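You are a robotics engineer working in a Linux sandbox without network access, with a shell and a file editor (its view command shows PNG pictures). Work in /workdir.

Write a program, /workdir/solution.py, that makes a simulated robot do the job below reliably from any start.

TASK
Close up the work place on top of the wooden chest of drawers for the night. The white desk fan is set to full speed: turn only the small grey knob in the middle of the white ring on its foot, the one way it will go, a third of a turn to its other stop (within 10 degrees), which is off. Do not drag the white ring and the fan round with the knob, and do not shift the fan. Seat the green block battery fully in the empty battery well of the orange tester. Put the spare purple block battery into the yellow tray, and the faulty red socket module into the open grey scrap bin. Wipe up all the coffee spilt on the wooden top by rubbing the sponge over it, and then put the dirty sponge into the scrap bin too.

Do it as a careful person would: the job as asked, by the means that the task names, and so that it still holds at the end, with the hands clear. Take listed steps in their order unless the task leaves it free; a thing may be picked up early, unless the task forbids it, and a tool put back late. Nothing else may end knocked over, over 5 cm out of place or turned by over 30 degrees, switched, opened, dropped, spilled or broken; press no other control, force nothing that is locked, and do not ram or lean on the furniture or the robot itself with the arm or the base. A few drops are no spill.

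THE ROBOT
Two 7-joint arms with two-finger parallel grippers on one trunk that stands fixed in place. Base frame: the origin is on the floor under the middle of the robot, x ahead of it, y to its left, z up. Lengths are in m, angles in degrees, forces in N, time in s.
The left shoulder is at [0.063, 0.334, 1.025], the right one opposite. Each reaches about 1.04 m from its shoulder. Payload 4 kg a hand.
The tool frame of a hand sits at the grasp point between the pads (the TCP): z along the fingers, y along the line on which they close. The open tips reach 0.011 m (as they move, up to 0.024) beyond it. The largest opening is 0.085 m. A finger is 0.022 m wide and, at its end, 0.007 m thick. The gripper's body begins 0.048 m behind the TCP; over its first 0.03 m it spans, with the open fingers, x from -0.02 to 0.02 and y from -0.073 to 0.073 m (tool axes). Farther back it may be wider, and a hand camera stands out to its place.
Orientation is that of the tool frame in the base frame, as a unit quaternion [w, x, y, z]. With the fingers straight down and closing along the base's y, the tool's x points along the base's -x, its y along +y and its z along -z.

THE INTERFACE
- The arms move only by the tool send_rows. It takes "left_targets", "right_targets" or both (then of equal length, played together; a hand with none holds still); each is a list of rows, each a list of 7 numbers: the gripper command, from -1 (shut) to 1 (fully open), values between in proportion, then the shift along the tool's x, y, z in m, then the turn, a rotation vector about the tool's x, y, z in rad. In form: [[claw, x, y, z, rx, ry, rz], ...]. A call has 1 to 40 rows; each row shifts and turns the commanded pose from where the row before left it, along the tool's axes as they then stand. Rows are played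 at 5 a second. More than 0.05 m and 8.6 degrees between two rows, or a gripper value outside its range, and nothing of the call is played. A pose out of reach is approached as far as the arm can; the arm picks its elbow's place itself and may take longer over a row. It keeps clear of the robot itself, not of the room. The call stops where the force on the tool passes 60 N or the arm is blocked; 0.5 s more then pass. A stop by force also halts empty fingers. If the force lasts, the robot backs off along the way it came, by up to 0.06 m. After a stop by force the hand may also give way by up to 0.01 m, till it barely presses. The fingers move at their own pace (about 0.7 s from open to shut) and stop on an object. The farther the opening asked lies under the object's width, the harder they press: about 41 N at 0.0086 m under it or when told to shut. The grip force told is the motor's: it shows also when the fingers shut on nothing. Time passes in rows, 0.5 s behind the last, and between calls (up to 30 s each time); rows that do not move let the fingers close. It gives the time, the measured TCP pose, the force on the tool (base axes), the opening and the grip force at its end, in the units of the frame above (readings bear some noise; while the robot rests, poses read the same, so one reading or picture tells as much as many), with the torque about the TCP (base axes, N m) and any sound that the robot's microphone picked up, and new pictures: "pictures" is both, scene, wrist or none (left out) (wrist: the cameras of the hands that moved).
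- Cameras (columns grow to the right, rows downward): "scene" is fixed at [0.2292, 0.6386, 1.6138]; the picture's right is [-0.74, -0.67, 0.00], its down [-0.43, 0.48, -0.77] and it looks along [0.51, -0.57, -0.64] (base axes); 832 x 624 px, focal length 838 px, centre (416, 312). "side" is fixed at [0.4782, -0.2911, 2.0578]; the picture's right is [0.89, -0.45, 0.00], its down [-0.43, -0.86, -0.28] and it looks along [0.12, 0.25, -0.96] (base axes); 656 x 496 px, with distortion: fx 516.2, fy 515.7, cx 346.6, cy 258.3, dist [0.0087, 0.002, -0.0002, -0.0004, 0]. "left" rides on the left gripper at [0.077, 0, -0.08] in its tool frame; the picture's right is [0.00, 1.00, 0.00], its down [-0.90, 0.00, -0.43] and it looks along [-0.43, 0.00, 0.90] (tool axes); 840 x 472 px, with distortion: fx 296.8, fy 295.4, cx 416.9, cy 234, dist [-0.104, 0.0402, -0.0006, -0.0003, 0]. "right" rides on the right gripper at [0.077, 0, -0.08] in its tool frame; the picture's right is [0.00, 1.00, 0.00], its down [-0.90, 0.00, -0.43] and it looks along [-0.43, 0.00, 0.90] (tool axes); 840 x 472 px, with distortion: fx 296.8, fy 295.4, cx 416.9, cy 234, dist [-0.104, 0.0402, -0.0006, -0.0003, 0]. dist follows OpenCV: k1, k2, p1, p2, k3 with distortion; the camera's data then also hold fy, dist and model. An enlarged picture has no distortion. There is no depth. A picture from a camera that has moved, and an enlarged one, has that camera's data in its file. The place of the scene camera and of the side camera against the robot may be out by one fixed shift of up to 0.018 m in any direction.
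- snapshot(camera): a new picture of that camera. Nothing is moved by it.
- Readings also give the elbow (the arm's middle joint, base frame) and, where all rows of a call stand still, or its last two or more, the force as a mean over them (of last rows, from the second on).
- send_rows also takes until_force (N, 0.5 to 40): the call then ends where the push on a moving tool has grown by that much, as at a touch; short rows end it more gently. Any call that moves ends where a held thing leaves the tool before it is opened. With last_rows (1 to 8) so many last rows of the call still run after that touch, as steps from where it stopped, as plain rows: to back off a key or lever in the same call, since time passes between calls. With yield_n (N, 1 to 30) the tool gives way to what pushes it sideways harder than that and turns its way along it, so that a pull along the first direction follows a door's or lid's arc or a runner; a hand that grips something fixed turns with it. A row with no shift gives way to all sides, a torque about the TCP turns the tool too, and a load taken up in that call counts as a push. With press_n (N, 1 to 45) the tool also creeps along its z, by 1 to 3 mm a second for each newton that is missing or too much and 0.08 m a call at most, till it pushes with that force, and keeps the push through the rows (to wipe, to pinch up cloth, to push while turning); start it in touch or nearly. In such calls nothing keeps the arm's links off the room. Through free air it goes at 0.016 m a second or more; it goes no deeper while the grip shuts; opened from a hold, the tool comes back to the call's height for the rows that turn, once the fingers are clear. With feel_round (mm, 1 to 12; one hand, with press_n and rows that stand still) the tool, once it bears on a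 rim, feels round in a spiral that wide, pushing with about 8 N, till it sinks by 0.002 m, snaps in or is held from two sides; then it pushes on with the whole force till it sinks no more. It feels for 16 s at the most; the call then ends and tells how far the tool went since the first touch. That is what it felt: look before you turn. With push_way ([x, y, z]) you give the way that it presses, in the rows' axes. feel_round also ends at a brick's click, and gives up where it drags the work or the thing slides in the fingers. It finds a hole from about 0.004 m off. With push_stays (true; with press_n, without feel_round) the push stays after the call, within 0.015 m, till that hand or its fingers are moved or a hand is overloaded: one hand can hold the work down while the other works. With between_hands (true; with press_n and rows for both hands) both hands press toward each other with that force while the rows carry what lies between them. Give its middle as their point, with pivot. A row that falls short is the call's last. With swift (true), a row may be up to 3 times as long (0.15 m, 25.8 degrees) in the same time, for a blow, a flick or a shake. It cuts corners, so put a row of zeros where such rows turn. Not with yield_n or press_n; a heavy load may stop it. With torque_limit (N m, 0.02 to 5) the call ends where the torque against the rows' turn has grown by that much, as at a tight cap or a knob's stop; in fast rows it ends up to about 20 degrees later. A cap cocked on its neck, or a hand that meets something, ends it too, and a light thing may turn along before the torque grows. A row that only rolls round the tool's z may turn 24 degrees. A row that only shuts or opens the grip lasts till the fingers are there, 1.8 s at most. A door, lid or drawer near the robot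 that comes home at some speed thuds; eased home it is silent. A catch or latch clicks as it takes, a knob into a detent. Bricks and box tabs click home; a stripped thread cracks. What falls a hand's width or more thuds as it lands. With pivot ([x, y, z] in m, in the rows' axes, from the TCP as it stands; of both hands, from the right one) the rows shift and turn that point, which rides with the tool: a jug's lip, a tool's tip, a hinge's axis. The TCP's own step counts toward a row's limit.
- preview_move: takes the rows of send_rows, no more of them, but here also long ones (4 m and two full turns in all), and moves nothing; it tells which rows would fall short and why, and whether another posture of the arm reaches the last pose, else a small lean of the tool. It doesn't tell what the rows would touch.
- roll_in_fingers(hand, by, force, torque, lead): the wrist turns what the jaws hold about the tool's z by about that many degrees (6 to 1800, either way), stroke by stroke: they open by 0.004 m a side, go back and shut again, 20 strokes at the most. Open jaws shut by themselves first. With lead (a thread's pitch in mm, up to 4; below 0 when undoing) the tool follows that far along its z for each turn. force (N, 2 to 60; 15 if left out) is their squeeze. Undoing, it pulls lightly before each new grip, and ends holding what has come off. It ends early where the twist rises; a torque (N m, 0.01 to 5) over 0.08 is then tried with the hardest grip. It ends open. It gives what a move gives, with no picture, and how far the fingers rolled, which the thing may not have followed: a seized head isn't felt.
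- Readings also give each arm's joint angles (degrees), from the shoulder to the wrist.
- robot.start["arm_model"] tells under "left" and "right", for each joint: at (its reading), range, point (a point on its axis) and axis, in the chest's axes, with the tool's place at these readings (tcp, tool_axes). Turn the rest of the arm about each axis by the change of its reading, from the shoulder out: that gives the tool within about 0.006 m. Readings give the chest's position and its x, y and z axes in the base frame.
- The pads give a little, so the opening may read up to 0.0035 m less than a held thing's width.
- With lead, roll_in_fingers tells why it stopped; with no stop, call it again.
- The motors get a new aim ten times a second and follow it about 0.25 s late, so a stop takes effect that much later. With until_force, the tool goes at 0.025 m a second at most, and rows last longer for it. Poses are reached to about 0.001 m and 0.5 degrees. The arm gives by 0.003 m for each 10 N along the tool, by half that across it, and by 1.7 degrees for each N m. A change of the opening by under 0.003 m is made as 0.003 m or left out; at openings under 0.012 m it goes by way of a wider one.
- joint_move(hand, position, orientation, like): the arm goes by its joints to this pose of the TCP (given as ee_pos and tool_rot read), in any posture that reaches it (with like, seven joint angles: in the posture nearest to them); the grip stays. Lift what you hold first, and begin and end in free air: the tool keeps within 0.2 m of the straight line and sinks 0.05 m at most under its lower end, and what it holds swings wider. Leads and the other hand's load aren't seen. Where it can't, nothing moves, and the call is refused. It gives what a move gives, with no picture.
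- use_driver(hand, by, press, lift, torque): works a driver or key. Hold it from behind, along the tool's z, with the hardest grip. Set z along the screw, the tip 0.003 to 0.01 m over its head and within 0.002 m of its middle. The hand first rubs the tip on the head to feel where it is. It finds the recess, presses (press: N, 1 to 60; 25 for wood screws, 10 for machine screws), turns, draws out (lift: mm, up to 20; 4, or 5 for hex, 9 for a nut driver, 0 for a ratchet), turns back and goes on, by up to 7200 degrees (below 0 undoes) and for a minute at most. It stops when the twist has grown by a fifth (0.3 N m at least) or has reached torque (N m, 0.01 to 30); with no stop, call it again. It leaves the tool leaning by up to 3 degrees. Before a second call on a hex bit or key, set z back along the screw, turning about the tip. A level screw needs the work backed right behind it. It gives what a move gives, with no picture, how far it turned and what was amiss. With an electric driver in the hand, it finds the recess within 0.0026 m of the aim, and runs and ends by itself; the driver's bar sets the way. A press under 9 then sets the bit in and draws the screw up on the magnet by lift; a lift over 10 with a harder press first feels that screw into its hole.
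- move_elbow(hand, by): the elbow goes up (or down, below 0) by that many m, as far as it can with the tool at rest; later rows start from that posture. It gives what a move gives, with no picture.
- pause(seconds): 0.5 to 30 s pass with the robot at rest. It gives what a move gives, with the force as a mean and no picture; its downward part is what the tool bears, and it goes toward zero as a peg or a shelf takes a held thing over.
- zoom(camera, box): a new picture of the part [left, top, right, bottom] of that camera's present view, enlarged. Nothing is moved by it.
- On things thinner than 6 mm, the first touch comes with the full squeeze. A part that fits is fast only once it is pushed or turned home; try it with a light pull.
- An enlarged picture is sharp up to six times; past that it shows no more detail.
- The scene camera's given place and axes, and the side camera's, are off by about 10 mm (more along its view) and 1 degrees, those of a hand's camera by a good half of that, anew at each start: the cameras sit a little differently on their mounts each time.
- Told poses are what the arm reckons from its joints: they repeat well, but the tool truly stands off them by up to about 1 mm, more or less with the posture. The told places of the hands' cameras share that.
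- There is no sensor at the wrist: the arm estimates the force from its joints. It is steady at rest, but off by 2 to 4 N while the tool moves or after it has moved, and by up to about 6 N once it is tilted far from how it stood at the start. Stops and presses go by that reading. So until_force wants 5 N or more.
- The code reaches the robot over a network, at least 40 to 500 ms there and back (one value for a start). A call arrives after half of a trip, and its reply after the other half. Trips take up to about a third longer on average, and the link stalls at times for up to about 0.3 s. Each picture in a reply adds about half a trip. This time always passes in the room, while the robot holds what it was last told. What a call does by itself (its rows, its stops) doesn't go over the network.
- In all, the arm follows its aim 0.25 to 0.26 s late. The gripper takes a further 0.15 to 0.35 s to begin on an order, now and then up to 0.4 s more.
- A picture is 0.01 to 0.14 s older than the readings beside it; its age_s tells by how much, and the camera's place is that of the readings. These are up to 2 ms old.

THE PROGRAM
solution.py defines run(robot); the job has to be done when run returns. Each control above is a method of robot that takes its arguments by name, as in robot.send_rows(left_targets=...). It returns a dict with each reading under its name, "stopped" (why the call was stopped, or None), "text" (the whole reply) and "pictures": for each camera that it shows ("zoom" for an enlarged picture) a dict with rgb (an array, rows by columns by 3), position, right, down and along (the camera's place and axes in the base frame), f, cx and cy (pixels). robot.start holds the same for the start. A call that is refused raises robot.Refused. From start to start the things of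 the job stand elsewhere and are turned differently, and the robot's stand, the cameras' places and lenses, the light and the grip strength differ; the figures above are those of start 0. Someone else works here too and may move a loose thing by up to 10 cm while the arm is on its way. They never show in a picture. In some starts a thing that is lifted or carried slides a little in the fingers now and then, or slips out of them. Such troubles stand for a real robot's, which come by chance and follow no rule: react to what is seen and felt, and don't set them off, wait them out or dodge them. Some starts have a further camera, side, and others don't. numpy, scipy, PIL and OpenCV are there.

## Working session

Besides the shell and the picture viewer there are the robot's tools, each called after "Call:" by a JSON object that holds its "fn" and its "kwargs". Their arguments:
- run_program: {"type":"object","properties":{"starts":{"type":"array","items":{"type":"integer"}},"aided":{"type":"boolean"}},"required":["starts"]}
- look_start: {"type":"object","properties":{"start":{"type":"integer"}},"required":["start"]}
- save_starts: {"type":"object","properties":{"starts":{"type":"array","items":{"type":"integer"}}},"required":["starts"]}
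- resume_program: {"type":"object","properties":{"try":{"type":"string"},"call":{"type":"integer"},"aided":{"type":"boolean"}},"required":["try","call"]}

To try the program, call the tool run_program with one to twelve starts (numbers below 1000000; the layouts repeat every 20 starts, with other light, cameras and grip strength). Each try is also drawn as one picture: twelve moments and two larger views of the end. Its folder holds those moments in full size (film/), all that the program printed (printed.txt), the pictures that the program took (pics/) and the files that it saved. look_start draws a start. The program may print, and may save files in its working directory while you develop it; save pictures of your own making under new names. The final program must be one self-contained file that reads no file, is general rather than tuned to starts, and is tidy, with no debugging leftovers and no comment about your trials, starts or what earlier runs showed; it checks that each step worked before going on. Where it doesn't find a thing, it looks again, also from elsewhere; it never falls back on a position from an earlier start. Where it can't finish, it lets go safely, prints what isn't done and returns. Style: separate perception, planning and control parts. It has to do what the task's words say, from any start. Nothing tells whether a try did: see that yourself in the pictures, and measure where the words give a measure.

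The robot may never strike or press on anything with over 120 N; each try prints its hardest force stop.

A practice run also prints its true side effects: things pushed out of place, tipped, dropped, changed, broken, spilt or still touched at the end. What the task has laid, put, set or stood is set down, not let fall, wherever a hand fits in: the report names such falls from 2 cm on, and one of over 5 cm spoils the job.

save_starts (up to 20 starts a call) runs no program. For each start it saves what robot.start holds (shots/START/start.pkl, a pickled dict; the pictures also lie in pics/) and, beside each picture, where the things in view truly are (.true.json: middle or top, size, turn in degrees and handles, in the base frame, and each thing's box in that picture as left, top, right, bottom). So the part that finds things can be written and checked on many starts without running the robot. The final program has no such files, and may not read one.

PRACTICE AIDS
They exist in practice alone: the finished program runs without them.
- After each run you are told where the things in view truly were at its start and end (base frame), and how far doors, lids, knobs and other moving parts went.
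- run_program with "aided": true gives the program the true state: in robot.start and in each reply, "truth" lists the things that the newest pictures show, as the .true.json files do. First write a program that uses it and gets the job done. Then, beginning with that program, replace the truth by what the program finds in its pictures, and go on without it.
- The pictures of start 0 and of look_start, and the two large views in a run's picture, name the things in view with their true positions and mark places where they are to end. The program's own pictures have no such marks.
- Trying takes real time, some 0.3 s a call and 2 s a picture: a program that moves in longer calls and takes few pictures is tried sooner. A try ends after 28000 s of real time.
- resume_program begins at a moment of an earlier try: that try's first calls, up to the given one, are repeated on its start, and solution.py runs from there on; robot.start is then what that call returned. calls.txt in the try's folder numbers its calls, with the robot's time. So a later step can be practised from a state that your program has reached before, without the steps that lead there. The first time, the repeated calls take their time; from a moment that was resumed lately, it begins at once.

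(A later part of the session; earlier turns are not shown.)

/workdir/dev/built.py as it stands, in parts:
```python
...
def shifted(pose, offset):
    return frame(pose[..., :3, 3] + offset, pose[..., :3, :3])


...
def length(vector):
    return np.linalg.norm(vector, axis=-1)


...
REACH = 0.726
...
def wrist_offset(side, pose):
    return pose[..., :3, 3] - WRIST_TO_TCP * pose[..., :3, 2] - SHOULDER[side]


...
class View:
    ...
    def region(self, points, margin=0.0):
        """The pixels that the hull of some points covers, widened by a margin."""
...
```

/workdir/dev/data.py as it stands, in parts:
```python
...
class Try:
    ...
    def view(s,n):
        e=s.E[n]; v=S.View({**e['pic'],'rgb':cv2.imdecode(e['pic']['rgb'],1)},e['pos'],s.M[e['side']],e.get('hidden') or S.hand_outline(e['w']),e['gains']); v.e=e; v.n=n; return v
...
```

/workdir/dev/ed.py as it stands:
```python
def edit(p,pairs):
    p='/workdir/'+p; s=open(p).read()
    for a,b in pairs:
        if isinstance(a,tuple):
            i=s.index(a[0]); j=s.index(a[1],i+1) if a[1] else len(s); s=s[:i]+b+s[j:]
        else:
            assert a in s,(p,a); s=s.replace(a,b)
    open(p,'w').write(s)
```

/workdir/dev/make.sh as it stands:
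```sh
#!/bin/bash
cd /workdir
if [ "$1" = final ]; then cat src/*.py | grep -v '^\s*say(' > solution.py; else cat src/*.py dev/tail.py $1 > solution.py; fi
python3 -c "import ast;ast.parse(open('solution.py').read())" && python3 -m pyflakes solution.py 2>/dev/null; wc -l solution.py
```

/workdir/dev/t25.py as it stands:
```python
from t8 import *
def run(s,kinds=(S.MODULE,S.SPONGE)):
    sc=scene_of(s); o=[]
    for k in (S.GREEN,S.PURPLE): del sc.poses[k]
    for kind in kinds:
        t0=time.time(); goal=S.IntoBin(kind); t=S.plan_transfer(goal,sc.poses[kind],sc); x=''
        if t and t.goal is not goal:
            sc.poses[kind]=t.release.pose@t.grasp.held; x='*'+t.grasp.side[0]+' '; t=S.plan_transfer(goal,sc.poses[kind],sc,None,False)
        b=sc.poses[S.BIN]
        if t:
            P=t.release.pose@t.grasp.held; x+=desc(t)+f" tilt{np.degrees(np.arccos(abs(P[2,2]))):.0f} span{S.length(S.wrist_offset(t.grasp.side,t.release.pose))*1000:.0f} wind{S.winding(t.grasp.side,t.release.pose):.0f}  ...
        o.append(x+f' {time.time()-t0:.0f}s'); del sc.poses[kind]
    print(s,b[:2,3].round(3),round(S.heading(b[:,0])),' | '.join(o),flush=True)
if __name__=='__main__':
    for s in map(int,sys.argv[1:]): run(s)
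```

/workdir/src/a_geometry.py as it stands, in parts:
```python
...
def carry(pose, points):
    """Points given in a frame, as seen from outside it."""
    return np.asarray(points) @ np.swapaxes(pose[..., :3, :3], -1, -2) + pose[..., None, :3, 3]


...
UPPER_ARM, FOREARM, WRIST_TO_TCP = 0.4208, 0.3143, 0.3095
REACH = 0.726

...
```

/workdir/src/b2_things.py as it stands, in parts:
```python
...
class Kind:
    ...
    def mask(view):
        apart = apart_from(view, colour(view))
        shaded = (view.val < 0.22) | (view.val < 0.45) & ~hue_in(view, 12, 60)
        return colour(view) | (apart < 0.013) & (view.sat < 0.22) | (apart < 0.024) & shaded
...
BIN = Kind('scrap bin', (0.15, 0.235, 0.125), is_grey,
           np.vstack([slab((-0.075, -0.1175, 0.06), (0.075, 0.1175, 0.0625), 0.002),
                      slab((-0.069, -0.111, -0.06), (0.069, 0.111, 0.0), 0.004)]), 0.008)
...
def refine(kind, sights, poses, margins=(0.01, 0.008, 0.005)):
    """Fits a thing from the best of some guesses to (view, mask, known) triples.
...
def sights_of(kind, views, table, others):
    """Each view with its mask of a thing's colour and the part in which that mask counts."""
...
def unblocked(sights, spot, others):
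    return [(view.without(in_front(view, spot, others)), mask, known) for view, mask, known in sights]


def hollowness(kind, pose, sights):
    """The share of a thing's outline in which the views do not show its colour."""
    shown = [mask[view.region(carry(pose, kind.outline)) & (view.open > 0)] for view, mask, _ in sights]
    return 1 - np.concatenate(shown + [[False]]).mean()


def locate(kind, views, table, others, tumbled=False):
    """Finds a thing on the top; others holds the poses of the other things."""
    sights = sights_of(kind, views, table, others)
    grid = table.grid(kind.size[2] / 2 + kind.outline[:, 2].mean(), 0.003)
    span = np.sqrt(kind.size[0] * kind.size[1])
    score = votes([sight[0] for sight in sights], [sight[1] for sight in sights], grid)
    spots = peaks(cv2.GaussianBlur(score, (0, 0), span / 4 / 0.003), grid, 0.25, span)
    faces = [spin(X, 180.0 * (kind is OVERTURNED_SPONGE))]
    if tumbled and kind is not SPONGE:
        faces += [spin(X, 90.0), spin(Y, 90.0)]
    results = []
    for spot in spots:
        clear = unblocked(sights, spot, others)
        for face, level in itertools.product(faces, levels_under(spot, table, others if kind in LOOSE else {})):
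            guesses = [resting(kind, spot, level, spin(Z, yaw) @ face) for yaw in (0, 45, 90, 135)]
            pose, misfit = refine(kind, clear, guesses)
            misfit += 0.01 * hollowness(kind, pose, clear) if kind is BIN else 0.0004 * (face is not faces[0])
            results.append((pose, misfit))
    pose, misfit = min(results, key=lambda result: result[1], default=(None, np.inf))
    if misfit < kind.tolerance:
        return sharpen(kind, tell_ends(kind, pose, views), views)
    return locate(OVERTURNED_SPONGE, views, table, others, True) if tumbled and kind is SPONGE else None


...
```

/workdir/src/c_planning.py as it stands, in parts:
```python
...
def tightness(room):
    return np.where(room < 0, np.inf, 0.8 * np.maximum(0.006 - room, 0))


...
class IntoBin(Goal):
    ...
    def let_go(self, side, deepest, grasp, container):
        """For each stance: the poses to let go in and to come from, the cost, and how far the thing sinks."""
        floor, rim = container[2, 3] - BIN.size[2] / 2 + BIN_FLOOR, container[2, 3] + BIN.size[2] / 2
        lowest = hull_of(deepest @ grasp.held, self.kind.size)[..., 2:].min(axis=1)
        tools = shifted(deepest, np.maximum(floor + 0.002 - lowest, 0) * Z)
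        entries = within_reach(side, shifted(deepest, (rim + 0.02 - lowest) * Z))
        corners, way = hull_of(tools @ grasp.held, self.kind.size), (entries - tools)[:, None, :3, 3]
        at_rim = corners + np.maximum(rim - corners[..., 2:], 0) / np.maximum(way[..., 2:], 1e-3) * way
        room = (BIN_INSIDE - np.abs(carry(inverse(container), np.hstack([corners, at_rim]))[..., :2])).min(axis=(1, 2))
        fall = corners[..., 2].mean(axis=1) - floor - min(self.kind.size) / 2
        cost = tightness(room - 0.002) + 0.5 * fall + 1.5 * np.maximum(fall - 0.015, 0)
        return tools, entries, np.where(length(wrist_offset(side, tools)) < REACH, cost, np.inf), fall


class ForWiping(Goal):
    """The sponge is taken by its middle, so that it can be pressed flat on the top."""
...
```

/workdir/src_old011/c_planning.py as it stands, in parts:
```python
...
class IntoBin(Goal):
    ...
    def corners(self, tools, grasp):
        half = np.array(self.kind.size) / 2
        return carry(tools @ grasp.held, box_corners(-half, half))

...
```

View /workdir/view/m.png

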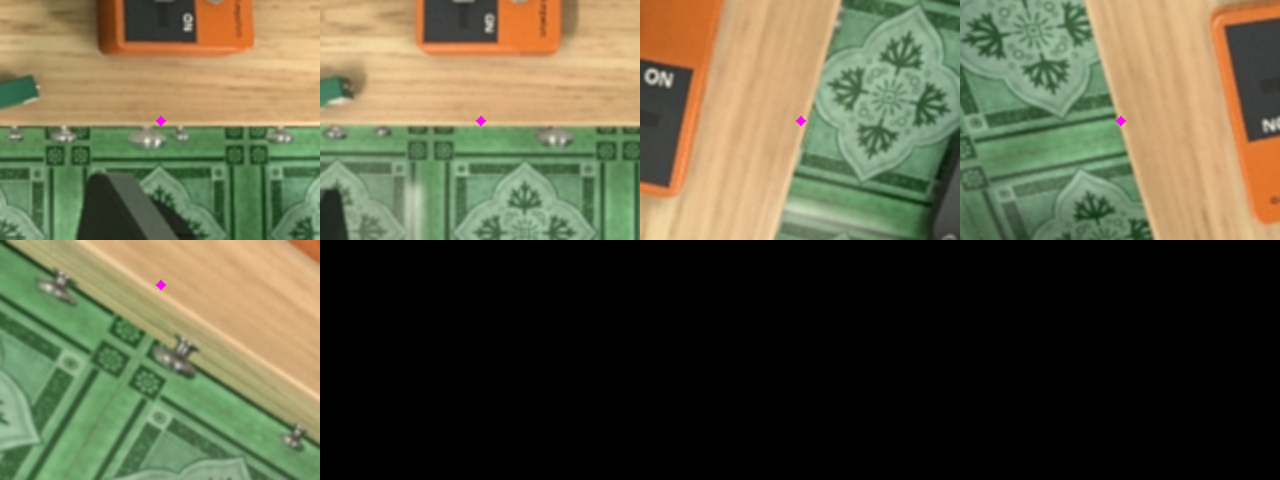

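```bash
cd /workdir/dev; sed -i 's/^REACH = 0.726/REACH = 0.732/' ../src/a_geometry.py; cat t20.py | head -40; python3 - <<'E'
from ed import edit
edit('src/b2_things.py',[('''    shown = [mask[view.region(carry(pose, kind.outline)) & (view.open > 0)] for view, mask, _ in sights]
''','''    shown = [mask[view.region(carry(pose, kind.outline)) & (view.open > 0) & known] for view, mask, known in sights]
''')])
E
cat > t31.py <<'E'
from data import *
for run in sorted(glob.glob('/workdir/runs/014_*'))+['/workdir/runs/020_start170']:
    T=Try(run[-12:]); V=[T.view(n) for n in sorted(T.E)[:8]]; P={}; o=[]
    for k in (S.BIN,S.TESTER,S.TRAY)+S.LOOSE:
        p=S.locate(k,V,T.table,P)
        if p is None: o.append('-'); continue
        s=S.unblocked(S.sights_of(k,V,T.table,P),p[:3,3],P); o.append(f'{k.name[:3]} {S.hollowness(k,p,s):.2f} {S.refine(k,s,[p])[1]*1000:.1f}'); P[k]=p
    print(run[-7:],' | '.join(o),flush=True)
E
python3 -c "import data"; (python3 t25.py 2 3 6 7 10 12 14 19 > /tmp/t25.txt 2>&1 &) ; python3 t31.py; cat /tmp/t25.txt
```

```text
from data import *
def surveys():
    for run in RUNS:
        d=load(run); V=[v for v in d['V'][:8]]
        yield run[-8:],V,d.get('z'),tr(d,'scrap bin')[0]
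    for tag in ('013_start141','013_start143','013_start146','013_start147','013_start152','013_start154'):
        T=Try(tag); ns=sorted(T.E)[:8]
        yield tag[-8:],[T.view(n) for n in ns],T.table.height,T.E[ns[-1]]['truth']['scrap bin'][0]
if __name__=='__main__':
  for name,V,z,t in surveys():
    table=S.find_table(V,z); kind=S.BIN
    sights=S.sights_of(kind,V,table,{})
    grid=table.grid(kind.size[2]/2+kind.outline[:,2].mean(),0.003); span=np.sqrt(kind.size[0]*kind.size[1])
    score=S.votes([s[0] for s in sights],[s[1] for s in sights],grid)
    o=[]
    for spot in S.peaks(cv2.GaussianBlur(score,(0,0),span/4/0.003),grid,0.25,span):
        g=[S.resting(kind,spot,z,S.spin(S.Z,y)) for y in (0,45,90,135)]
        pose,mis=S.refine(kind,sights,g); p2,q=S.sharpen(kind,S.tell_ends(kind,pose,V),V)
        o.append(f"{spot[:2].round(2)} m{mis*1000:.1f} q{q:.2f} e{S.length(pose[:2,3]-t['centre'][:2])*1000:.0f}>{S.length(p2[:2,3]-t['centre'][:2])*1000:.0f}")
    print(name,np.round(t['centre'][:2],2),t['yaw'],' | '.join(o),flush=True)
tart160 scr 0.08 1.9 | tes 0.16 1.6 | tra 0.08 1.1 | spo 0.05 0.8 | red 0.22 0.8 | pur 0.20 1.6 | gre 0.17 1.4
tart164 scr 0.05 2.0 | tes 0.16 1.5 | tra 0.08 1.1 | spo 0.04 0.5 | red 0.21 0.9 | pur 0.12 1.1 | gre 0.18 1.5
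tart165 scr 0.04 2.2 | tes 0.17 1.8 | tra 0.07 1.1 | spo 0.04 0.5 | red 0.19 0.7 | pur 0.11 1.0 | gre 0.19 1.5
tart166 scr 0.06 2.0 | tes 0.16 1.5 | tra 0.07 0.8 | spo 0.04 0.6 | red 0.25 1.5 | pur 0.17 1.5 | gre 0.19 1.5
tart168 scr 0.05 2.1 | tes 0.14 1.2 | tra 0.07 1.0 | spo 0.03 1.8 | red 0.21 1.4 | pur 0.18 1.4 | gre 0.17 1.5
tart169 scr 0.07 1.7 | tes 0.17 1.7 | tra 0.07 1.0 | spo 0.04 0.6 | red 0.22 0.7 | pur 0.18 1.4 | gre 0.18 1.4
tart170 scr 0.07 2.1 | tes 0.17 1.5 | tra 0.08 1.0 | spo 0.04 0.5 | red 0.24 1.1 | pur 0.20 1.5 | gre 0.17 1.6
tart171 scr 0.06 2.8 | tes 0.16 1.4 | tra 0.06 0.8 | spo 0.04 0.5 | red 0.23 1.1 | pur 0.15 1.2 | gre 0.15 1.4
tart173 scr 0.04 2.1 | tes 0.17 1.7 | tra 0.07 0.9 | spo 0.06 1.0 | red 0.24 1.3 | pur 0.22 2.0 | gre 0.22 1.8
tart175 scr 0.04 2.2 | tes 0.16 1.5 | tra 0.08 1.1 | spo 0.04 0.5 | red 0.25 1.5 | pur 0.19 1.4 | gre 0.24 1.9
tart176 scr 0.05 1.7 | tes 0.16 1.4 | tra 0.08 1.1 | spo 0.04 0.5 | red 0.26 2.0 | pur 0.17 1.3 | gre 0.18 1.8
tart179 scr 0.04 1.9 | tes 0.16 1.2 | tra 0.07 1.0 | spo 0.04 1.0 | red 0.21 1.4 | pur 0.15 1.2 | gre 0.21 1.4
tart170 scr 0.06 1.9 | tes 0.17 1.5 | tra 0.08 1.0 | spo 0.05 0.6 | red 0.23 1.1 | pur 0.20 1.5 | -
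2 [0.916 0.137] 4 l w22 p30 L30 c52 f31 tilt60 span731 wind188 tcp[-5. 17. 11.] 2s | l w60 p0 L40 c46 f30 tilt40 span713 wind21 tcp[21.  7. 17.] 2s
3 [0.917 0.126] 179 *r l w22 p30 L35 c50 f31 tilt64 span731 wind22 tcp[16. 13. 10.] 2s | l w60 p15 L40 c49 f32 tilt55 span700 wind188 tcp[ 7. 21. 29.] 2s
6 [0.956 0.163] 177 *r l w22 p30 L38 c78 f43 tilt68 span732 wind182 tcp[-5. -1. 22.] 1s | l w60 p15 L46 c51 f33 tilt61 span703 wind191 tcp[-2. -3. 31.] 2s
7 [0.903 0.165] -170 l w22 p0 L29 c37 f24 tilt29 span730 wind35 tcp[ 8. 14. -4.] 2s | l w60 p15 L31 c42 f26 tilt25 span730 wind31 tcp[ 6. -2. -6.] 2s
10 [0.93 0.21] 180 l w22 p30 L35 c51 f31 tilt64 span731 wind27 tcp[15. -1. 10.] 2s | l w60 p15 L44 c50 f33 tilt59 span701 wind27 tcp[  6. -12.  31.] 2s
12 [0.92  0.144] 0 *r l w22 p30 L36 c50 f31 tilt64 span729 wind27 tcp[18. 12. 10.] 2s | l w60 p15 L39 c48 f32 tilt54 span700 wind193 tcp[ 2. 21. 29.] 2s
14 [0.95  0.277] -11 l w22 p30 L35 c66 f38 tilt65 span728 wind179 tcp[-1. 15. 17.] 1s | l w60 p15 L45 c52 f33 tilt60 span700 wind338 tcp[ 4.  8. 31.] 2s
19 [0.908 0.217] -5 l w22 p45 L27 c61 f29 tilt18 span731 wind182 tcp[-2.  5.  6.] 2s | l w60 p0 L35 c42 f27 tilt35 span732 wind183 tcp[39. 15. 13.] 2s
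```

```bash
cd /workdir/dev; python3 - <<'E'
from ed import edit
edit('src/b2_things.py',[('''            misfit += 0.01 * hollowness(kind, pose, clear) if kind is BIN else 0.0004 * (face is not faces[0])
            results.append((pose, misfit))
''','''            hollow = max(hollowness(kind, pose, clear) - (0.0 if kind is BIN else 0.35), 0.0)
            results.append((pose, misfit + 0.01 * hollow + 0.0004 * (face is not faces[0])))
''')])
edit('src/c_planning.py',[('''        """For each stance: the poses to let go in and to come from, the cost, and how far the thing sinks."""
''','''        """For each stance: the poses to let go in and to come from, the cost, and how far the thing sinks.

        Where it would sink far, the hand uses up its margin from the rim.
        """
'''),
('''        fall = corners[..., 2].mean(axis=1) - floor - min(self.kind.size) / 2
        cost = tightness(room - 0.002) + 0.5 * fall + 1.5 * np.maximum(fall - 0.015, 0)
        return tools, entries, np.where(length(wrist_offset(side, tools)) < REACH, cost, np.inf), fall
''','''        fall = corners[..., 2].mean(axis=1) - floor - min(self.kind.size) / 2
        cost = tightness(room - 0.002) + 0.5 * fall + 1.5 * np.maximum(fall - 0.015, 0)
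        cost[length(wrist_offset(side, tools)) > REACH] = np.inf
        further = np.clip((fall - 0.028) / 2, 0, 0.005)
        return shifted(tools, -further[:, None] * Z), entries, cost, fall - further
''')])
E
./make.sh; python3 t25.py 6 14
```

```text
2481 solution.py
6 [0.956 0.163] 177 *r l w22 p30 L38 c78 f38 tilt68 span731 wind182 tcp[-5. -1. 17.] 1s | l w60 p15 L46 c51 f31 tilt61 span702 wind191 tcp[-2. -3. 29.] 2s
14 [0.95  0.277] -11 l w22 p30 L35 c66 f33 tilt65 span727 wind179 tcp[-1. 15. 12.] 1s | l w60 p15 L45 c52 f31 tilt60 span700 wind338 tcp[ 4.  8. 28.] 2s
```

Call:
{"fn": "run_program", "kwargs": {"starts": [186,194,182,183,187,192,181,197,198,189,184,190], "aided": true}}

```text
start 186: the program ran to its end; ended at 444 s after 237 calls; force stops 0; side effects: socket module was let fall 3 cm into its place; picture: runs/022_start186/film.png
truly, at the start (base frame, m): desk fan speed dial middle [0.747, -0.413, 0.887], turned to 120.0 degrees (shut 0.0, open 120.0); block battery middle [0.615, -0.35, 0.848], turned 5.0 degrees; battery well top [0.731, -0.115, 0.86], turned 180.0 degrees; block battery middle [0.609, -0.237, 0.848], turned -55.0 degrees; parts tray middle [0.89, -0.07, 0.848], turned -90.0 degrees; socket module middle [0.758, -0.201, 0.849], turned 77.0 degrees; scrap bin middle [0.956, 0.163, 0.902], turned 177.0 degrees; sponge middle [0.664, 0.292, 0.856]; tester switch middle [0.674, -0.074, 0.881], slid to 0.0 (shut 0.0, open 0.016)
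truly, at the end (base frame, m): desk fan speed dial middle [0.747, -0.413, 0.887], turned to 0.0 degrees (shut 0.0, open 120.0); block battery middle [0.729, -0.116, 0.868], turned -180.0 degrees; battery well top [0.729, -0.116, 0.86], turned 180.0 degrees; block battery middle [0.903, -0.094, 0.85], turned 36.0 degrees; parts tray middle [0.89, -0.07, 0.848], turned -90.0 degrees; socket module middle [0.928, 0.198, 0.854], turned -10.0 degrees; scrap bin middle [0.956, 0.163, 0.902], turned 177.0 degrees; sponge middle [0.97, 0.161, 0.891]; desk fan vanes middle [0.774, -0.421, 1.105], turned to 464899.3 degrees (shut 0.0, open 180.0); kitchen scale tare button middle [0.634, 0.415, 0.859], slid to -0.0 (shut 0.0, open 0.002); kitchen scale middle [0.72, 0.47, 0.849], turned -90.0 degrees; desk fan middle [0.814, -0.432, 1.039], turned -105.0 degrees; tester switch middle [0.673, -0.074, 0.881], slid to 0.0 (shut 0.0, open 0.016)
truly, parts that move: desk fan speed dial turns from 0 (shut) to 120 (open) degrees: 120 at the start, -0 to 120 on the way, 0 at the end; tester switch slides from 0 (shut) to 16 (open) mm: 0 at the start, 0 to 0 on the way, 0 at the end; desk fan vanes turns from 0 (shut) to 180 (open) degrees: 100563 at the start, 100563 to 464899 on the way, 464899 at the end; kitchen scale tare button slides from 0 (shut) to 2 (open) mm: -0 at the start, -0 to -0 on the way, -0 at the end; top left drawer unit drawer slides from 0 (shut) to 353 (open) mm: 0 at the start, 0 to 0 on the way, 0 at the end; top right drawer unit drawer slides from 0 (shut) to 353 (open) mm: 0 at the start, 0 to 0 on the way, 0 at the end; silver terminal screw turns from 0 (shut) to 720 (open) degrees: 0 at the start, 0 to 0 on the way, 0 at the end; brass terminal screw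 turns from 0 (shut) to 720 (open) degrees: 0 at the start, 0 to 0 on the way, 0 at the end

start 194: the program ran to its end; ended at 359 s after 217 calls; force stops 0; side effects: none; picture: runs/022_start194/film.png
truly, at the start (base frame, m): desk fan speed dial middle [0.747, -0.413, 0.887], turned to 120.0 degrees (shut 0.0, open 120.0); block battery middle [0.621, -0.286, 0.848], turned -155.0 degrees; battery well top [0.731, -0.115, 0.86], turned 180.0 degrees; block battery middle [0.734, -0.225, 0.848], turned -4.0 degrees; parts tray middle [0.89, -0.07, 0.848], turned -90.0 degrees; socket module middle [0.704, 0.026, 0.849], turned 118.0 degrees; scrap bin middle [0.95, 0.277, 0.902], turned -11.0 degrees; sponge middle [0.665, 0.315, 0.856]
truly, at the end (base frame, m): desk fan speed dial middle [0.747, -0.413, 0.887], turned to 0.5 degrees (shut 0.0, open 120.0); block battery middle [0.73, -0.115, 0.868], turned 180.0 degrees; battery well top [0.729, -0.116, 0.86], turned 179.0 degrees; block battery middle [0.904, -0.046, 0.85], turned -34.0 degrees; parts tray middle [0.89, -0.07, 0.848], turned -90.0 degrees; socket module middle [0.98, 0.288, 0.853], turned 17.0 degrees; scrap bin middle [0.95, 0.277, 0.902], turned -11.0 degrees; sponge middle [0.957, 0.204, 0.876]; desk fan vanes middle [0.774, -0.421, 1.105], turned to 437170.0 degrees (shut 0.0, open 180.0); kitchen scale tare button middle [0.634, 0.415, 0.859], slid to -0.0 (shut 0.0, open 0.002); kitchen scale middle [0.72, 0.47, 0.849], turned -90.0 degrees; desk fan middle [0.815, -0.432, 1.039], turned -105.0 degrees; tester switch middle [0.673, -0.074, 0.881], slid to 0.0 (shut 0.0, open 0.016)
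truly, parts that move: desk fan speed dial turns from 0 (shut) to 120 (open) degrees: 120 at the start, 0.5 to 120 on the way, 0.5 at the end; desk fan vanes turns from 0 (shut) to 180 (open) degrees: 103006 at the start, 103006 to 437170 on the way, 437170 at the end; tester switch slides from 0 (shut) to 16 (open) mm: 0 at the start, 0 to 0 on the way, 0 at the end; kitchen scale tare button slides from 0 (shut) to 2 (open) mm: -0 at the start, -0 to -0 on the way, -0 at the end; top left drawer unit drawer slides from 0 (shut) to 353 (open) mm: 0 at the start, 0 to 0 on the way, 0 at the end; brass terminal screw turns from 0 (shut) to 720 (open) degrees: 0 at the start, 0 to 0 on the way, 0 at the end; silver terminal screw turns from 0 (shut) to 720 (open) degrees: 0 at the start, 0 to 0 on the way, -0 at the end; top right drawer unit drawer slides from 0 (shut) to 353 (open) mm: 0 at the start, 0 to 0 on the way, 0 at the end

start 182: the program ran to its end; ended at 379 s after 210 calls; force stops 0; side effects: none; picture: runs/022_start182/film.png
truly, at the start (base frame, m): desk fan speed dial middle [0.747, -0.413, 0.887], turned to 120.0 degrees (shut 0.0, open 120.0); block battery middle [0.617, -0.373, 0.848], turned -159.0 degrees; battery well top [0.731, -0.115, 0.86], turned 180.0 degrees; block battery middle [0.778, -0.237, 0.848], turned -23.0 degrees; parts tray middle [0.89, -0.07, 0.848], turned -90.0 degrees; socket module middle [0.612, 0.055, 0.849], turned -114.0 degrees; scrap bin middle [0.916, 0.137, 0.902], turned 4.0 degrees; sponge middle [0.629, 0.271, 0.856]
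truly, at the end (base frame, m): desk fan speed dial middle [0.747, -0.413, 0.887], turned to 0.0 degrees (shut 0.0, open 120.0); block battery middle [0.729, -0.116, 0.868], turned -179.0 degrees; battery well top [0.729, -0.116, 0.86], turned 180.0 degrees; block battery middle [0.878, -0.1, 0.85], turned -37.0 degrees; parts tray middle [0.89, -0.07, 0.848], turned -90.0 degrees; socket module middle [0.945, 0.116, 0.853], turned -6.0 degrees; scrap bin middle [0.916, 0.136, 0.902], turned 4.0 degrees; sponge middle [0.95, 0.165, 0.896]; desk fan vanes middle [0.774, -0.421, 1.105], turned to 463599.8 degrees (shut 0.0, open 180.0); kitchen scale tare button middle [0.634, 0.415, 0.859], slid to -0.0 (shut 0.0, open 0.002); kitchen scale middle [0.72, 0.47, 0.849], turned -90.0 degrees; desk fan middle [0.814, -0.432, 1.039], turned -105.0 degrees; tester switch middle [0.672, -0.074, 0.881], slid to 0.0 (shut 0.0, open 0.016)
truly, parts that move: desk fan speed dial turns from 0 (shut) to 120 (open) degrees: 120 at the start, -0 to 120 on the way, 0 at the end; desk fan vanes turns from 0 (shut) to 180 (open) degrees: 103765 at the start, 103765 to 463600 on the way, 463600 at the end; tester switch slides from 0 (shut) to 16 (open) mm: 0 at the start, 0 to 0 on the way, 0 at the end; kitchen scale tare button slides from 0 (shut) to 2 (open) mm: -0 at the start, -0 to -0 on the way, -0 at the end; top left drawer unit drawer slides from 0 (shut) to 353 (open) mm: 0 at the start, 0 to 0 on the way, 0 at the end; silver terminal screw turns from 0 (shut) to 720 (open) degrees: 0 at the start, 0 to 0 on the way, 0 at the end; brass terminal screw turns from 0 (shut) to 720 (open) degrees: 0 at the start, 0 to 0 on the way, 0 at the end; top right drawer unit drawer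 slides from 0 (shut) to 353 (open) mm: 0 at the start, 0 to 0 on the way, 0 at the end

start 183: the program ran to its end; ended at 370 s after 236 calls; force stops 0; side effects: sponge was let fall 3 cm into its place; picture: runs/022_start183/film.png
truly, at the start (base frame, m): desk fan speed dial middle [0.697, -0.413, 0.887], turned to 120.0 degrees (shut 0.0, open 120.0); block battery middle [0.581, -0.347, 0.848], turned 107.0 degrees; battery well top [0.681, -0.115, 0.86], turned 180.0 degrees; block battery middle [0.735, -0.219, 0.848], turned -91.0 degrees; parts tray middle [0.84, -0.07, 0.848], turned -90.0 degrees; socket module middle [0.795, -0.21, 0.849], turned -90.0 degrees; scrap bin middle [0.917, 0.126, 0.902], turned 179.0 degrees; sponge middle [0.685, 0.247, 0.856]; tester switch middle [0.624, -0.074, 0.881], slid to 0.0 (shut 0.0, open 0.016)
truly, at the end (base frame, m): desk fan speed dial middle [0.697, -0.413, 0.887], turned to 0.0 degrees (shut 0.0, open 120.0); block battery middle [0.68, -0.116, 0.868], turned 180.0 degrees; battery well top [0.68, -0.115, 0.86], turned 180.0 degrees; block battery middle [0.86, -0.059, 0.85], turned -76.0 degrees; parts tray middle [0.84, -0.07, 0.848], turned -90.0 degrees; socket module middle [0.961, 0.074, 0.855], turned -4.0 degrees; scrap bin middle [0.917, 0.126, 0.902], turned 179.0 degrees; sponge middle [0.937, 0.142, 0.86]; desk fan vanes middle [0.724, -0.421, 1.105], turned to 426192.6 degrees (shut 0.0, open 180.0); kitchen scale tare button middle [0.584, 0.415, 0.859], slid to -0.0 (shut 0.0, open 0.002); desk fan middle [0.765, -0.432, 1.039], turned -105.0 degrees; kitchen scale middle [0.67, 0.47, 0.849], turned -90.0 degrees; tester switch middle [0.624, -0.074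, 0.881], slid to 0.0 (shut 0.0, open 0.016); continuity tester middle [0.65, -0.09, 0.861], turned 180.0 degrees
truly, parts that move: desk fan speed dial turns from 0 (shut) to 120 (open) degrees: 120 at the start, -0 to 120 on the way, 0 at the end; tester switch slides from 0 (shut) to 16 (open) mm: 0 at the start, 0 to 0 on the way, 0 at the end; desk fan vanes turns from 0 (shut) to 180 (open) degrees: 103470 at the start, 103470 to 426193 on the way, 426193 at the end; kitchen scale tare button slides from 0 (shut) to 2 (open) mm: -0 at the start, -0 to -0 on the way, -0 at the end; top left drawer unit drawer slides from 0 (shut) to 353 (open) mm: 0 at the start, 0 to 0 on the way, 0 at the end; top right drawer unit drawer slides from 0 (shut) to 353 (open) mm: 0 at the start, 0 to 0 on the way, 0 at the end; brass terminal screw turns from 0 (shut) to 720 (open) degrees: 0 at the start, 0 to 0 on the way, 0 at the end; silver terminal screw turns from 0 (shut) to 720 (open) degrees: 0 at the start, 0 to 0 on the way, 0 at the end

start 187: the program ran to its end; ended at 415 s after 228 calls; force stops 0; side effects: none; picture: runs/022_start187/film.png
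truly, at the start (base frame, m): desk fan speed dial middle [0.697, -0.413, 0.887], turned to 120.0 degrees (shut 0.0, open 120.0); block battery middle [0.727, -0.006, 0.848], turned 6.0 degrees; battery well top [0.681, -0.115, 0.86], turned 180.0 degrees; block battery middle [0.799, -0.232, 0.848], turned -121.0 degrees; parts tray middle [0.84, -0.07, 0.848], turned -90.0 degrees; socket module middle [0.658, -0.004, 0.849], turned 32.0 degrees; scrap bin middle [0.903, 0.165, 0.902], turned -170.0 degrees; sponge middle [0.629, 0.306, 0.856]
truly, at the end (base frame, m): desk fan speed dial middle [0.697, -0.413, 0.887], turned to 0.1 degrees (shut 0.0, open 120.0); block battery middle [0.678, -0.115, 0.868], turned -180.0 degrees; battery well top [0.679, -0.116, 0.86], turned 179.0 degrees; block battery middle [0.861, -0.058, 0.85], turned -75.0 degrees; parts tray middle [0.84, -0.07, 0.848], turned -90.0 degrees; socket module middle [0.928, 0.114, 0.855], turned 20.0 degrees; scrap bin middle [0.904, 0.164, 0.902], turned -170.0 degrees; sponge middle [0.894, 0.199, 0.86]; desk fan vanes middle [0.724, -0.421, 1.105], turned to 475474.9 degrees (shut 0.0, open 180.0); kitchen scale tare button middle [0.584, 0.415, 0.859], slid to -0.0 (shut 0.0, open 0.002); desk fan middle [0.765, -0.432, 1.039], turned -105.0 degrees; kitchen scale middle [0.67, 0.47, 0.849], turned -90.0 degrees; tester switch middle [0.622, -0.074, 0.881], slid to 0.0 (shut 0.0, open 0.016); continuity tester middle [0.648, -0.091, 0.861], turned 179.0 degrees
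truly, parts that move: desk fan speed dial turns from 0 (shut) to 120 (open) degrees: 120 at the start, 0.1 to 120 on the way, 0.1 at the end; desk fan vanes turns from 0 (shut) to 180 (open) degrees: 104902 at the start, 104902 to 475475 on the way, 475475 at the end; tester switch slides from 0 (shut) to 16 (open) mm: 0 at the start, 0 to 0 on the way, 0 at the end; kitchen scale tare button slides from 0 (shut) to 2 (open) mm: -0 at the start, -0 to -0 on the way, -0 at the end; top left drawer unit drawer slides from 0 (shut) to 353 (open) mm: 0 at the start, 0 to 0 on the way, 0 at the end; brass terminal screw turns from 0 (shut) to 720 (open) degrees: 0 at the start, 0 to 0 on the way, 0 at the end; silver terminal screw turns from 0 (shut) to 720 (open) degrees: 0 at the start, 0 to 0 on the way, 0 at the end; top right drawer unit drawer slides from 0 (shut) to 353 (open) mm: 0 at the start, 0 to 0 on the way, 0 at the end

start 192: the program ran to its end; ended at 130 s after 69 calls; force stops 0; side effects: sponge was laid on the spill, not wiped over it; picture: runs/022_start192/film.png
truly, at the start (base frame, m): desk fan speed dial middle [0.697, -0.463, 0.887], turned to 120.0 degrees (shut 0.0, open 120.0); block battery middle [0.562, -0.367, 0.848], turned -15.0 degrees; battery well top [0.681, -0.165, 0.86], turned 180.0 degrees; block battery middle [0.676, -0.258, 0.848], turned 154.0 degrees; parts tray middle [0.84, -0.12, 0.848], turned -90.0 degrees; socket module middle [0.76, -0.059, 0.849], turned 53.0 degrees; scrap bin middle [0.92, 0.144, 0.902], turned 0.0 degrees; sponge middle [0.669, 0.204, 0.856]; tester switch middle [0.624, -0.124, 0.881], slid to 0.0 (shut 0.0, open 0.016); desk fan vanes middle [0.724, -0.471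, 1.105], turned to 47596.2 degrees (shut 0.0, open 180.0); continuity tester middle [0.65, -0.14, 0.861], turned 180.0 degrees
truly, at the end (base frame, m): desk fan speed dial middle [0.697, -0.463, 0.887], turned to 120.0 degrees (shut 0.0, open 120.0); block battery middle [0.562, -0.367, 0.848], turned -15.0 degrees; battery well top [0.681, -0.165, 0.86], turned 180.0 degrees; block battery middle [0.676, -0.258, 0.848], turned 154.0 degrees; parts tray middle [0.84, -0.12, 0.848], turned -90.0 degrees; socket module middle [0.76, -0.059, 0.849], turned 53.0 degrees; scrap bin middle [0.92, 0.144, 0.902], turned 0.0 degrees; sponge middle [0.669, 0.204, 0.856]; desk fan vanes middle [0.724, -0.471, 1.105], turned to 594381.3 degrees (shut 0.0, open 180.0); kitchen scale tare button middle [0.584, 0.365, 0.859], slid to -0.0 (shut 0.0, open 0.002); kitchen scale middle [0.67, 0.42, 0.849], turned -90.0 degrees; desk fan middle [0.765, -0.482, 1.039], turned -105.0 degrees; tester switch middle [0.624, -0.124, 0.881], slid to 0.0 (shut 0.0, open 0.016); continuity tester middle [0.65, -0.14, 0.861], turned 180.0 degrees
truly, parts that move: desk fan speed dial turns from 0 (shut) to 120 (open) degrees: 120 at the start, 120 to 120 on the way, 120 at the end; tester switch slides from 0 (shut) to 16 (open) mm: 0 at the start, 0 to 0 on the way, 0 at the end; desk fan vanes turns from 0 (shut) to 180 (open) degrees: 47596.2 at the start, 47596.2 to 594381 on the way, 594381 at the end; kitchen scale tare button slides from 0 (shut) to 2 (open) mm: -0 at the start, -0 to -0 on the way, -0 at the end; top left drawer unit drawer slides from 0 (shut) to 353 (open) mm: 0 at the start, 0 to 0 on the way, 0 at the end; brass terminal screw turns from 0 (shut) to 720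 (open) degrees: 0 at the start, 0 to 0 on the way, 0 at the end
Not done: switch the fan off (the hand does not reach its place).
Not done: seat the green battery in the tester (the hand does not reach its place).
Not done: put the purple battery into the tray (the hand does not reach its place).
Not done: put the red module into the scrap bin (the hand does not reach its place).
Not done: wipe up the coffee (the hand does not reach its place).
Not done: put the sponge into the scrap bin (the hand does not reach its place).

start 181: the program ran to its end; ended at 413 s after 261 calls; force stops 0; side effects: none; picture: runs/022_start181/film.png
truly, at the start (base frame, m): desk fan speed dial middle [0.697, -0.463, 0.887], turned to 120.0 degrees (shut 0.0, open 120.0); block battery middle [0.622, -0.218, 0.848], turned -5.0 degrees; battery well top [0.681, -0.165, 0.86], turned 180.0 degrees; block battery middle [0.68, -0.055, 0.848], turned 89.0 degrees; parts tray middle [0.84, -0.12, 0.848], turned -90.0 degrees; socket module middle [0.597, -0.026, 0.849], turned 168.0 degrees; scrap bin middle [0.865, 0.096, 0.902], turned 105.0 degrees; sponge middle [0.599, 0.192, 0.856]; tester switch middle [0.624, -0.124, 0.881], slid to 0.0 (shut 0.0, open 0.016)
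truly, at the end (base frame, m): desk fan speed dial middle [0.697, -0.463, 0.887], turned to 0.0 degrees (shut 0.0, open 120.0); block battery middle [0.679, -0.165, 0.868], turned -180.0 degrees; battery well top [0.679, -0.165, 0.86], turned 180.0 degrees; block battery middle [0.852, -0.143, 0.85], turned 45.0 degrees; parts tray middle [0.84, -0.12, 0.848], turned -90.0 degrees; socket module middle [0.884, 0.085, 0.853], turned 157.0 degrees; scrap bin middle [0.865, 0.096, 0.902], turned 105.0 degrees; sponge middle [0.897, 0.102, 0.875]; desk fan vanes middle [0.725, -0.47, 1.105], turned to 458622.9 degrees (shut 0.0, open 180.0); kitchen scale tare button middle [0.584, 0.365, 0.859], slid to -0.0 (shut 0.0, open 0.002); kitchen scale middle [0.67, 0.42, 0.849], turned -90.0 degrees; desk fan middle [0.765, -0.481, 1.039], turned -105.0 degrees; tester switch middle [0.623, -0.124, 0.881], slid to 0.0 (shut 0.0, open 0.016); continuity tester middle [0.649, -0.14, 0.861], turned 180.0 degrees
truly, parts that move: desk fan speed dial turns from 0 (shut) to 120 (open) degrees: 120 at the start, -0 to 120 on the way, 0 at the end; tester switch slides from 0 (shut) to 16 (open) mm: 0 at the start, 0 to 0 on the way, 0 at the end; desk fan vanes turns from 0 (shut) to 180 (open) degrees: 103343 at the start, 103343 to 458623 on the way, 458623 at the end; kitchen scale tare button slides from 0 (shut) to 2 (open) mm: -0 at the start, -0 to -0 on the way, -0 at the end; top left drawer unit drawer slides from 0 (shut) to 353 (open) mm: 0 at the start, 0 to 0 on the way, 0 at the end; brass terminal screw turns from 0 (shut) to 720 (open) degrees: 0 at the start, 0 to 0 on the way, 0 at the end; silver terminal screw turns from 0 (shut) to 720 (open) degrees: 0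 at the start, 0 to 0 on the way, 0 at the end; top right drawer unit drawer slides from 0 (shut) to 353 (open) mm: 0 at the start, 0 to 0 on the way, 0 at the end

start 197: the program ran to its end; ended at 379 s after 183 calls; force stops 0; side effects: none; picture: runs/022_start197/film.png
truly, at the start (base frame, m): desk fan speed dial middle [0.697, -0.413, 0.887], turned to 120.0 degrees (shut 0.0, open 120.0); block battery middle [0.562, -0.359, 0.848], turned 66.0 degrees; battery well top [0.681, -0.115, 0.86], turned 180.0 degrees; block battery middle [0.59, -0.29, 0.848], turned -103.0 degrees; parts tray middle [0.84, -0.07, 0.848], turned -90.0 degrees; socket module middle [0.566, 0.066, 0.849], turned -32.0 degrees; scrap bin middle [0.884, 0.142, 0.902], turned -173.0 degrees; sponge middle [0.621, 0.285, 0.856]; tester switch middle [0.624, -0.074, 0.881], slid to 0.0 (shut 0.0, open 0.016)
truly, at the end (base frame, m): desk fan speed dial middle [0.697, -0.413, 0.887], turned to 0.1 degrees (shut 0.0, open 120.0); block battery middle [0.68, -0.115, 0.868], turned 179.0 degrees; battery well top [0.68, -0.115, 0.86], turned 180.0 degrees; block battery middle [0.853, -0.093, 0.85], turned -134.0 degrees; parts tray middle [0.84, -0.07, 0.848], turned -90.0 degrees; socket module middle [0.888, 0.117, 0.853], turned -145.0 degrees; scrap bin middle [0.884, 0.142, 0.902], turned -173.0 degrees; sponge middle [0.906, 0.133, 0.878]; desk fan vanes middle [0.724, -0.42, 1.105], turned to 512619.4 degrees (shut 0.0, open 180.0); kitchen scale tare button middle [0.584, 0.415, 0.859], slid to -0.0 (shut 0.0, open 0.002); desk fan middle [0.765, -0.431, 1.039], turned -105.0 degrees; kitchen scale middle [0.67, 0.47, 0.849], turned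 -90.0 degrees; tester switch middle [0.624, -0.074, 0.881], slid to 0.0 (shut 0.0, open 0.016); continuity tester middle [0.65, -0.09, 0.861], turned 180.0 degrees
truly, parts that move: desk fan speed dial turns from 0 (shut) to 120 (open) degrees: 120 at the start, 0.1 to 120 on the way, 0.1 at the end; tester switch slides from 0 (shut) to 16 (open) mm: 0 at the start, 0 to 0 on the way, 0 at the end; desk fan vanes turns from 0 (shut) to 180 (open) degrees: 103428 at the start, 103428 to 512619 on the way, 512619 at the end; kitchen scale tare button slides from 0 (shut) to 2 (open) mm: -0 at the start, -0 to -0 on the way, -0 at the end; top left drawer unit drawer slides from 0 (shut) to 353 (open) mm: 0 at the start, 0 to 0 on the way, 0 at the end; brass terminal screw turns from 0 (shut) to 720 (open) degrees: 0 at the start, 0 to 0 on the way, 0 at the end; silver terminal screw turns from 0 (shut) to 720 (open) degrees: 0 at the start, 0 to 0 on the way, -0 at the end; top right drawer unit drawer slides from 0 (shut) to 353 (open) mm: 0 at the start, 0 to 0 on the way, 0 at the end

start 198: the program ran to its end; ended at 395 s after 283 calls; force stops 0; side effects: sponge was dropped, not set down; sponge was let fall 22 cm into its place; picture: runs/022_start198/film.png
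truly, at the start (base frame, m): desk fan speed dial middle [0.697, -0.463, 0.887], turned to 120.0 degrees (shut 0.0, open 120.0); block battery middle [0.599, -0.277, 0.848], turned -121.0 degrees; battery well top [0.681, -0.165, 0.86], turned 180.0 degrees; block battery middle [0.681, -0.264, 0.848], turned 49.0 degrees; parts tray middle [0.84, -0.12, 0.848], turned -90.0 degrees; socket module middle [0.754, -0.139, 0.849], turned 89.0 degrees; scrap bin middle [0.815, 0.131, 0.902], turned 1.0 degrees; sponge middle [0.624, 0.26, 0.856]
truly, at the end (base frame, m): desk fan speed dial middle [0.697, -0.463, 0.887], turned to 0.0 degrees (shut 0.0, open 120.0); block battery middle [0.678, -0.166, 0.868], turned 180.0 degrees; battery well top [0.679, -0.166, 0.86], turned 179.0 degrees; block battery middle [0.853, -0.145, 0.85], turned 49.0 degrees; parts tray middle [0.84, -0.12, 0.848], turned -90.0 degrees; socket module middle [0.855, 0.136, 0.853], turned 83.0 degrees; scrap bin middle [0.815, 0.131, 0.902], turned 1.0 degrees; sponge middle [0.642, 0.045, 0.856]; desk fan vanes middle [0.724, -0.471, 1.105], turned to 406172.4 degrees (shut 0.0, open 180.0); kitchen scale tare button middle [0.584, 0.365, 0.859], slid to -0.0 (shut 0.0, open 0.002); kitchen scale middle [0.67, 0.42, 0.849], turned -90.0 degrees; desk fan middle [0.764, -0.482, 1.039], turned -105.0 degrees; tester switch middle [0.622, -0.124, 0.881], slid to 0.0 (shut 0.0, open 0.016); continuity tester middle [0.648, -0.141, 0.861], turned 179.0 degrees
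truly, parts that move: desk fan speed dial turns from 0 (shut) to 120 (open) degrees: 120 at the start, -0 to 120 on the way, 0 at the end; desk fan vanes turns from 0 (shut) to 180 (open) degrees: 75917.5 at the start, 75917.5 to 406172 on the way, 406172 at the end; tester switch slides from 0 (shut) to 16 (open) mm: 0 at the start, 0 to 0 on the way, 0 at the end; kitchen scale tare button slides from 0 (shut) to 2 (open) mm: -0 at the start, -0 to -0 on the way, -0 at the end; top left drawer unit drawer slides from 0 (shut) to 353 (open) mm: 0 at the start, 0 to 0 on the way, 0 at the end; brass terminal screw turns from 0 (shut) to 720 (open) degrees: 0 at the start, 0 to 0 on the way, -0 at the end; silver terminal screw turns from 0 (shut) to 720 (open) degrees: 0 at the start, 0 to 0 on the way, -0 at the end; top right drawer unit drawer slides from 0 (shut) to 353 (open) mm: 0 at the start, 0 to 0 on the way, 0 at the end

start 189: the program ran to its end; ended at 424 s after 304 calls; force stops 0; side effects: sponge is still touched; picture: runs/022_start189/film.png
truly, at the start (base frame, m): desk fan speed dial middle [0.697, -0.363, 0.887], turned to 120.0 degrees (shut 0.0, open 120.0); block battery middle [0.639, -0.133, 0.848], turned 117.0 degrees; battery well top [0.681, -0.065, 0.86], turned 180.0 degrees; block battery middle [0.762, -0.178, 0.848], turned 24.0 degrees; parts tray middle [0.84, -0.02, 0.848], turned -90.0 degrees; socket module middle [0.575, 0.092, 0.849], turned -80.0 degrees; scrap bin middle [0.828, 0.271, 0.902], turned -176.0 degrees; sponge middle [0.604, 0.285, 0.856]
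truly, at the end (base frame, m): desk fan speed dial middle [0.697, -0.363, 0.887], turned to 0.0 degrees (shut 0.0, open 120.0); block battery middle [0.679, -0.065, 0.868], turned 180.0 degrees; battery well top [0.679, -0.066, 0.86], turned 179.0 degrees; block battery middle [0.829, -0.05, 0.85], turned -19.0 degrees; parts tray middle [0.84, -0.02, 0.848], turned -90.0 degrees; socket module middle [0.861, 0.252, 0.853], turned -42.0 degrees; scrap bin middle [0.828, 0.271, 0.902], turned -176.0 degrees; sponge middle [0.489, 0.423, 1.083]; desk fan vanes middle [0.724, -0.371, 1.105], turned to 456762.4 degrees (shut 0.0, open 180.0); kitchen scale tare button middle [0.584, 0.465, 0.859], slid to -0.0 (shut 0.0, open 0.002); desk fan middle [0.765, -0.382, 1.039], turned -105.0 degrees; kitchen scale middle [0.67, 0.52, 0.849], turned -90.0 degrees
truly, parts that move: desk fan speed dial turns from 0 (shut) to 120 (open) degrees: 120 at the start, -0 to 120 on the way, 0 at the end; desk fan vanes turns from 0 (shut) to 180 (open) degrees: 103301 at the start, 103301 to 456762 on the way, 456762 at the end; kitchen scale tare button slides from 0 (shut) to 2 (open) mm: -0 at the start, -0 to -0 on the way, -0 at the end; tester switch slides from 0 (shut) to 16 (open) mm: 0 at the start, 0 to 0 on the way, 0 at the end; silver terminal screw turns from 0 (shut) to 720 (open) degrees: 0 at the start, 0 to 0 on the way, 0 at the end; brass terminal screw turns from 0 (shut) to 720 (open) degrees: 0 at the start, 0 to 0 on the way, 0 at the end; top left drawer unit drawer slides from 0 (shut) to 353 (open) mm: 0 at the start, 0 to 0 on the way, 0 at the end; top right drawer unit drawer slides from 0 (shut) to 353 (open) mm: 0 at the start, 0 to 0 on the way,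 0 at the end

start 184: the program ran to its end; ended at 320 s after 194 calls; force stops 0; side effects: none; picture: runs/022_start184/film.png
truly, at the start (base frame, m): desk fan speed dial middle [0.697, -0.413, 0.887], turned to 120.0 degrees (shut 0.0, open 120.0); block battery middle [0.582, -0.229, 0.848], turned 175.0 degrees; battery well top [0.681, -0.115, 0.86], turned 180.0 degrees; block battery middle [0.661, -0.205, 0.848], turned 170.0 degrees; parts tray middle [0.84, -0.07, 0.848], turned -90.0 degrees; socket module middle [0.68, 0.028, 0.849], turned -158.0 degrees; scrap bin middle [0.865, 0.145, 0.902], turned -98.0 degrees; sponge middle [0.58, 0.284, 0.856]; tester switch middle [0.624, -0.074, 0.881], slid to 0.0 (shut 0.0, open 0.016)
truly, at the end (base frame, m): desk fan speed dial middle [0.697, -0.413, 0.887], turned to 0.1 degrees (shut 0.0, open 120.0); block battery middle [0.678, -0.115, 0.868], turned -180.0 degrees; battery well top [0.678, -0.116, 0.86], turned 179.0 degrees; block battery middle [0.852, -0.095, 0.85], turned -146.0 degrees; parts tray middle [0.84, -0.07, 0.848], turned -90.0 degrees; socket module middle [0.883, 0.12, 0.853], turned 134.0 degrees; scrap bin middle [0.865, 0.145, 0.902], turned -98.0 degrees; sponge middle [0.887, 0.146, 0.875]; desk fan vanes middle [0.725, -0.42, 1.105], turned to 447329.8 degrees (shut 0.0, open 180.0); kitchen scale tare button middle [0.584, 0.415, 0.859], slid to -0.0 (shut 0.0, open 0.002); desk fan middle [0.765, -0.431, 1.039], turned -105.0 degrees; kitchen scale middle [0.67, 0.47, 0.849], turned -90.0 degrees; tester switch middle [0.622, -0.074, 0.881], slid to 0.0 (shut 0.0, open 0.016); continuity tester middle [0.647, -0.09, 0.861], turned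 179.0 degrees
truly, parts that move: desk fan speed dial turns from 0 (shut) to 120 (open) degrees: 120 at the start, 0.1 to 120 on the way, 0.1 at the end; tester switch slides from 0 (shut) to 16 (open) mm: 0 at the start, 0 to 0 on the way, 0 at the end; desk fan vanes turns from 0 (shut) to 180 (open) degrees: 103765 at the start, 103765 to 447330 on the way, 447330 at the end; kitchen scale tare button slides from 0 (shut) to 2 (open) mm: -0 at the start, -0 to -0 on the way, -0 at the end; top left drawer unit drawer slides from 0 (shut) to 353 (open) mm: 0 at the start, 0 to 0 on the way, 0 at the end; brass terminal screw turns from 0 (shut) to 720 (open) degrees: 0 at the start, 0 to 0 on the way, 0 at the end; silver terminal screw turns from 0 (shut) to 720 (open) degrees: 0 at the start, 0 to 0 on the way, 0 at the end; top right drawer unit drawer slides from 0 (shut) to 353 (open) mm: 0 at the start, 0 to 0 on the way, 0 at the end

start 190: the program ran to its end; ended at 331 s after 211 calls; force stops 0; side effects: sponge on the floor; picture: runs/022_start190/film.png
truly, at the start (base frame, m): desk fan speed dial middle [0.747, -0.413, 0.887], turned to 120.0 degrees (shut 0.0, open 120.0); block battery middle [0.633, 0.011, 0.848], turned 98.0 degrees; battery well top [0.731, -0.115, 0.86], turned 180.0 degrees; block battery middle [0.616, -0.376, 0.848], turned -53.0 degrees; parts tray middle [0.89, -0.07, 0.848], turned -90.0 degrees; socket module middle [0.812, 0.146, 0.849], turned -151.0 degrees; scrap bin middle [0.93, 0.21, 0.902], turned 180.0 degrees; sponge middle [0.643, 0.263, 0.856]
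truly, at the end (base frame, m): desk fan speed dial middle [0.771, -0.458, 0.887], turned to 0.0 degrees (shut 0.0, open 120.0); block battery middle [0.633, 0.011, 0.848], turned 98.0 degrees; battery well top [0.731, -0.115, 0.86], turned 180.0 degrees; block battery middle [0.903, -0.048, 0.85], turned -37.0 degrees; parts tray middle [0.89, -0.07, 0.848], turned -90.0 degrees; socket module middle [0.975, 0.194, 0.853], turned 12.0 degrees; scrap bin middle [0.93, 0.21, 0.902], turned 180.0 degrees; sponge middle [0.497, 0.43, 0.753]; kitchen scale tare button middle [0.634, 0.415, 0.859], slid to -0.0 (shut 0.0, open 0.002); desk fan vanes middle [0.8, -0.458, 1.105], turned to 446969.1 degrees (shut 0.0, open 180.0); kitchen scale middle [0.72, 0.47, 0.849], turned -90.0 degrees; desk fan middle [0.842, -0.459, 1.039], turned -91.0 degrees; tester switch middle [0.674, -0.074, 0.881], slid to 0.0 (shut 0.0, open 0.016)
truly, parts that move: desk fan speed dial turns from 0 (shut) to 120 (open) degrees: 120 at the start, -0 to 120 on the way, 0 at the end; desk fan vanes turns from 0 (shut) to 180 (open) degrees: 103722 at the start, 103722 to 446970 on the way, 446969 at the end; tester switch slides from 0 (shut) to 16 (open) mm: 0 at the start, 0 to 0 on the way, 0 at the end; kitchen scale tare button slides from 0 (shut) to 2 (open) mm: -0 at the start, -0 to -0 on the way, -0 at the end; top left drawer unit drawer slides from 0 (shut) to 353 (open) mm: 0 at the start, 0 to 0 on the way, 0 at the end; top right drawer unit drawer slides from 0 (shut) to 353 (open) mm: 0 at the start, 0 to 0 on the way, 0 at the end; brass terminal screw turns from 0 (shut) to 720 (open) degrees: 0 at the start, 0 to 0 on the way, 0 at the end; silver terminal screw turns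 from 0 (shut) to 720 (open) degrees: 0 at the start, 0 to 0 on the way, 0 at the end
Not done: seat the green battery in the tester (the hand does not reach its place).
```

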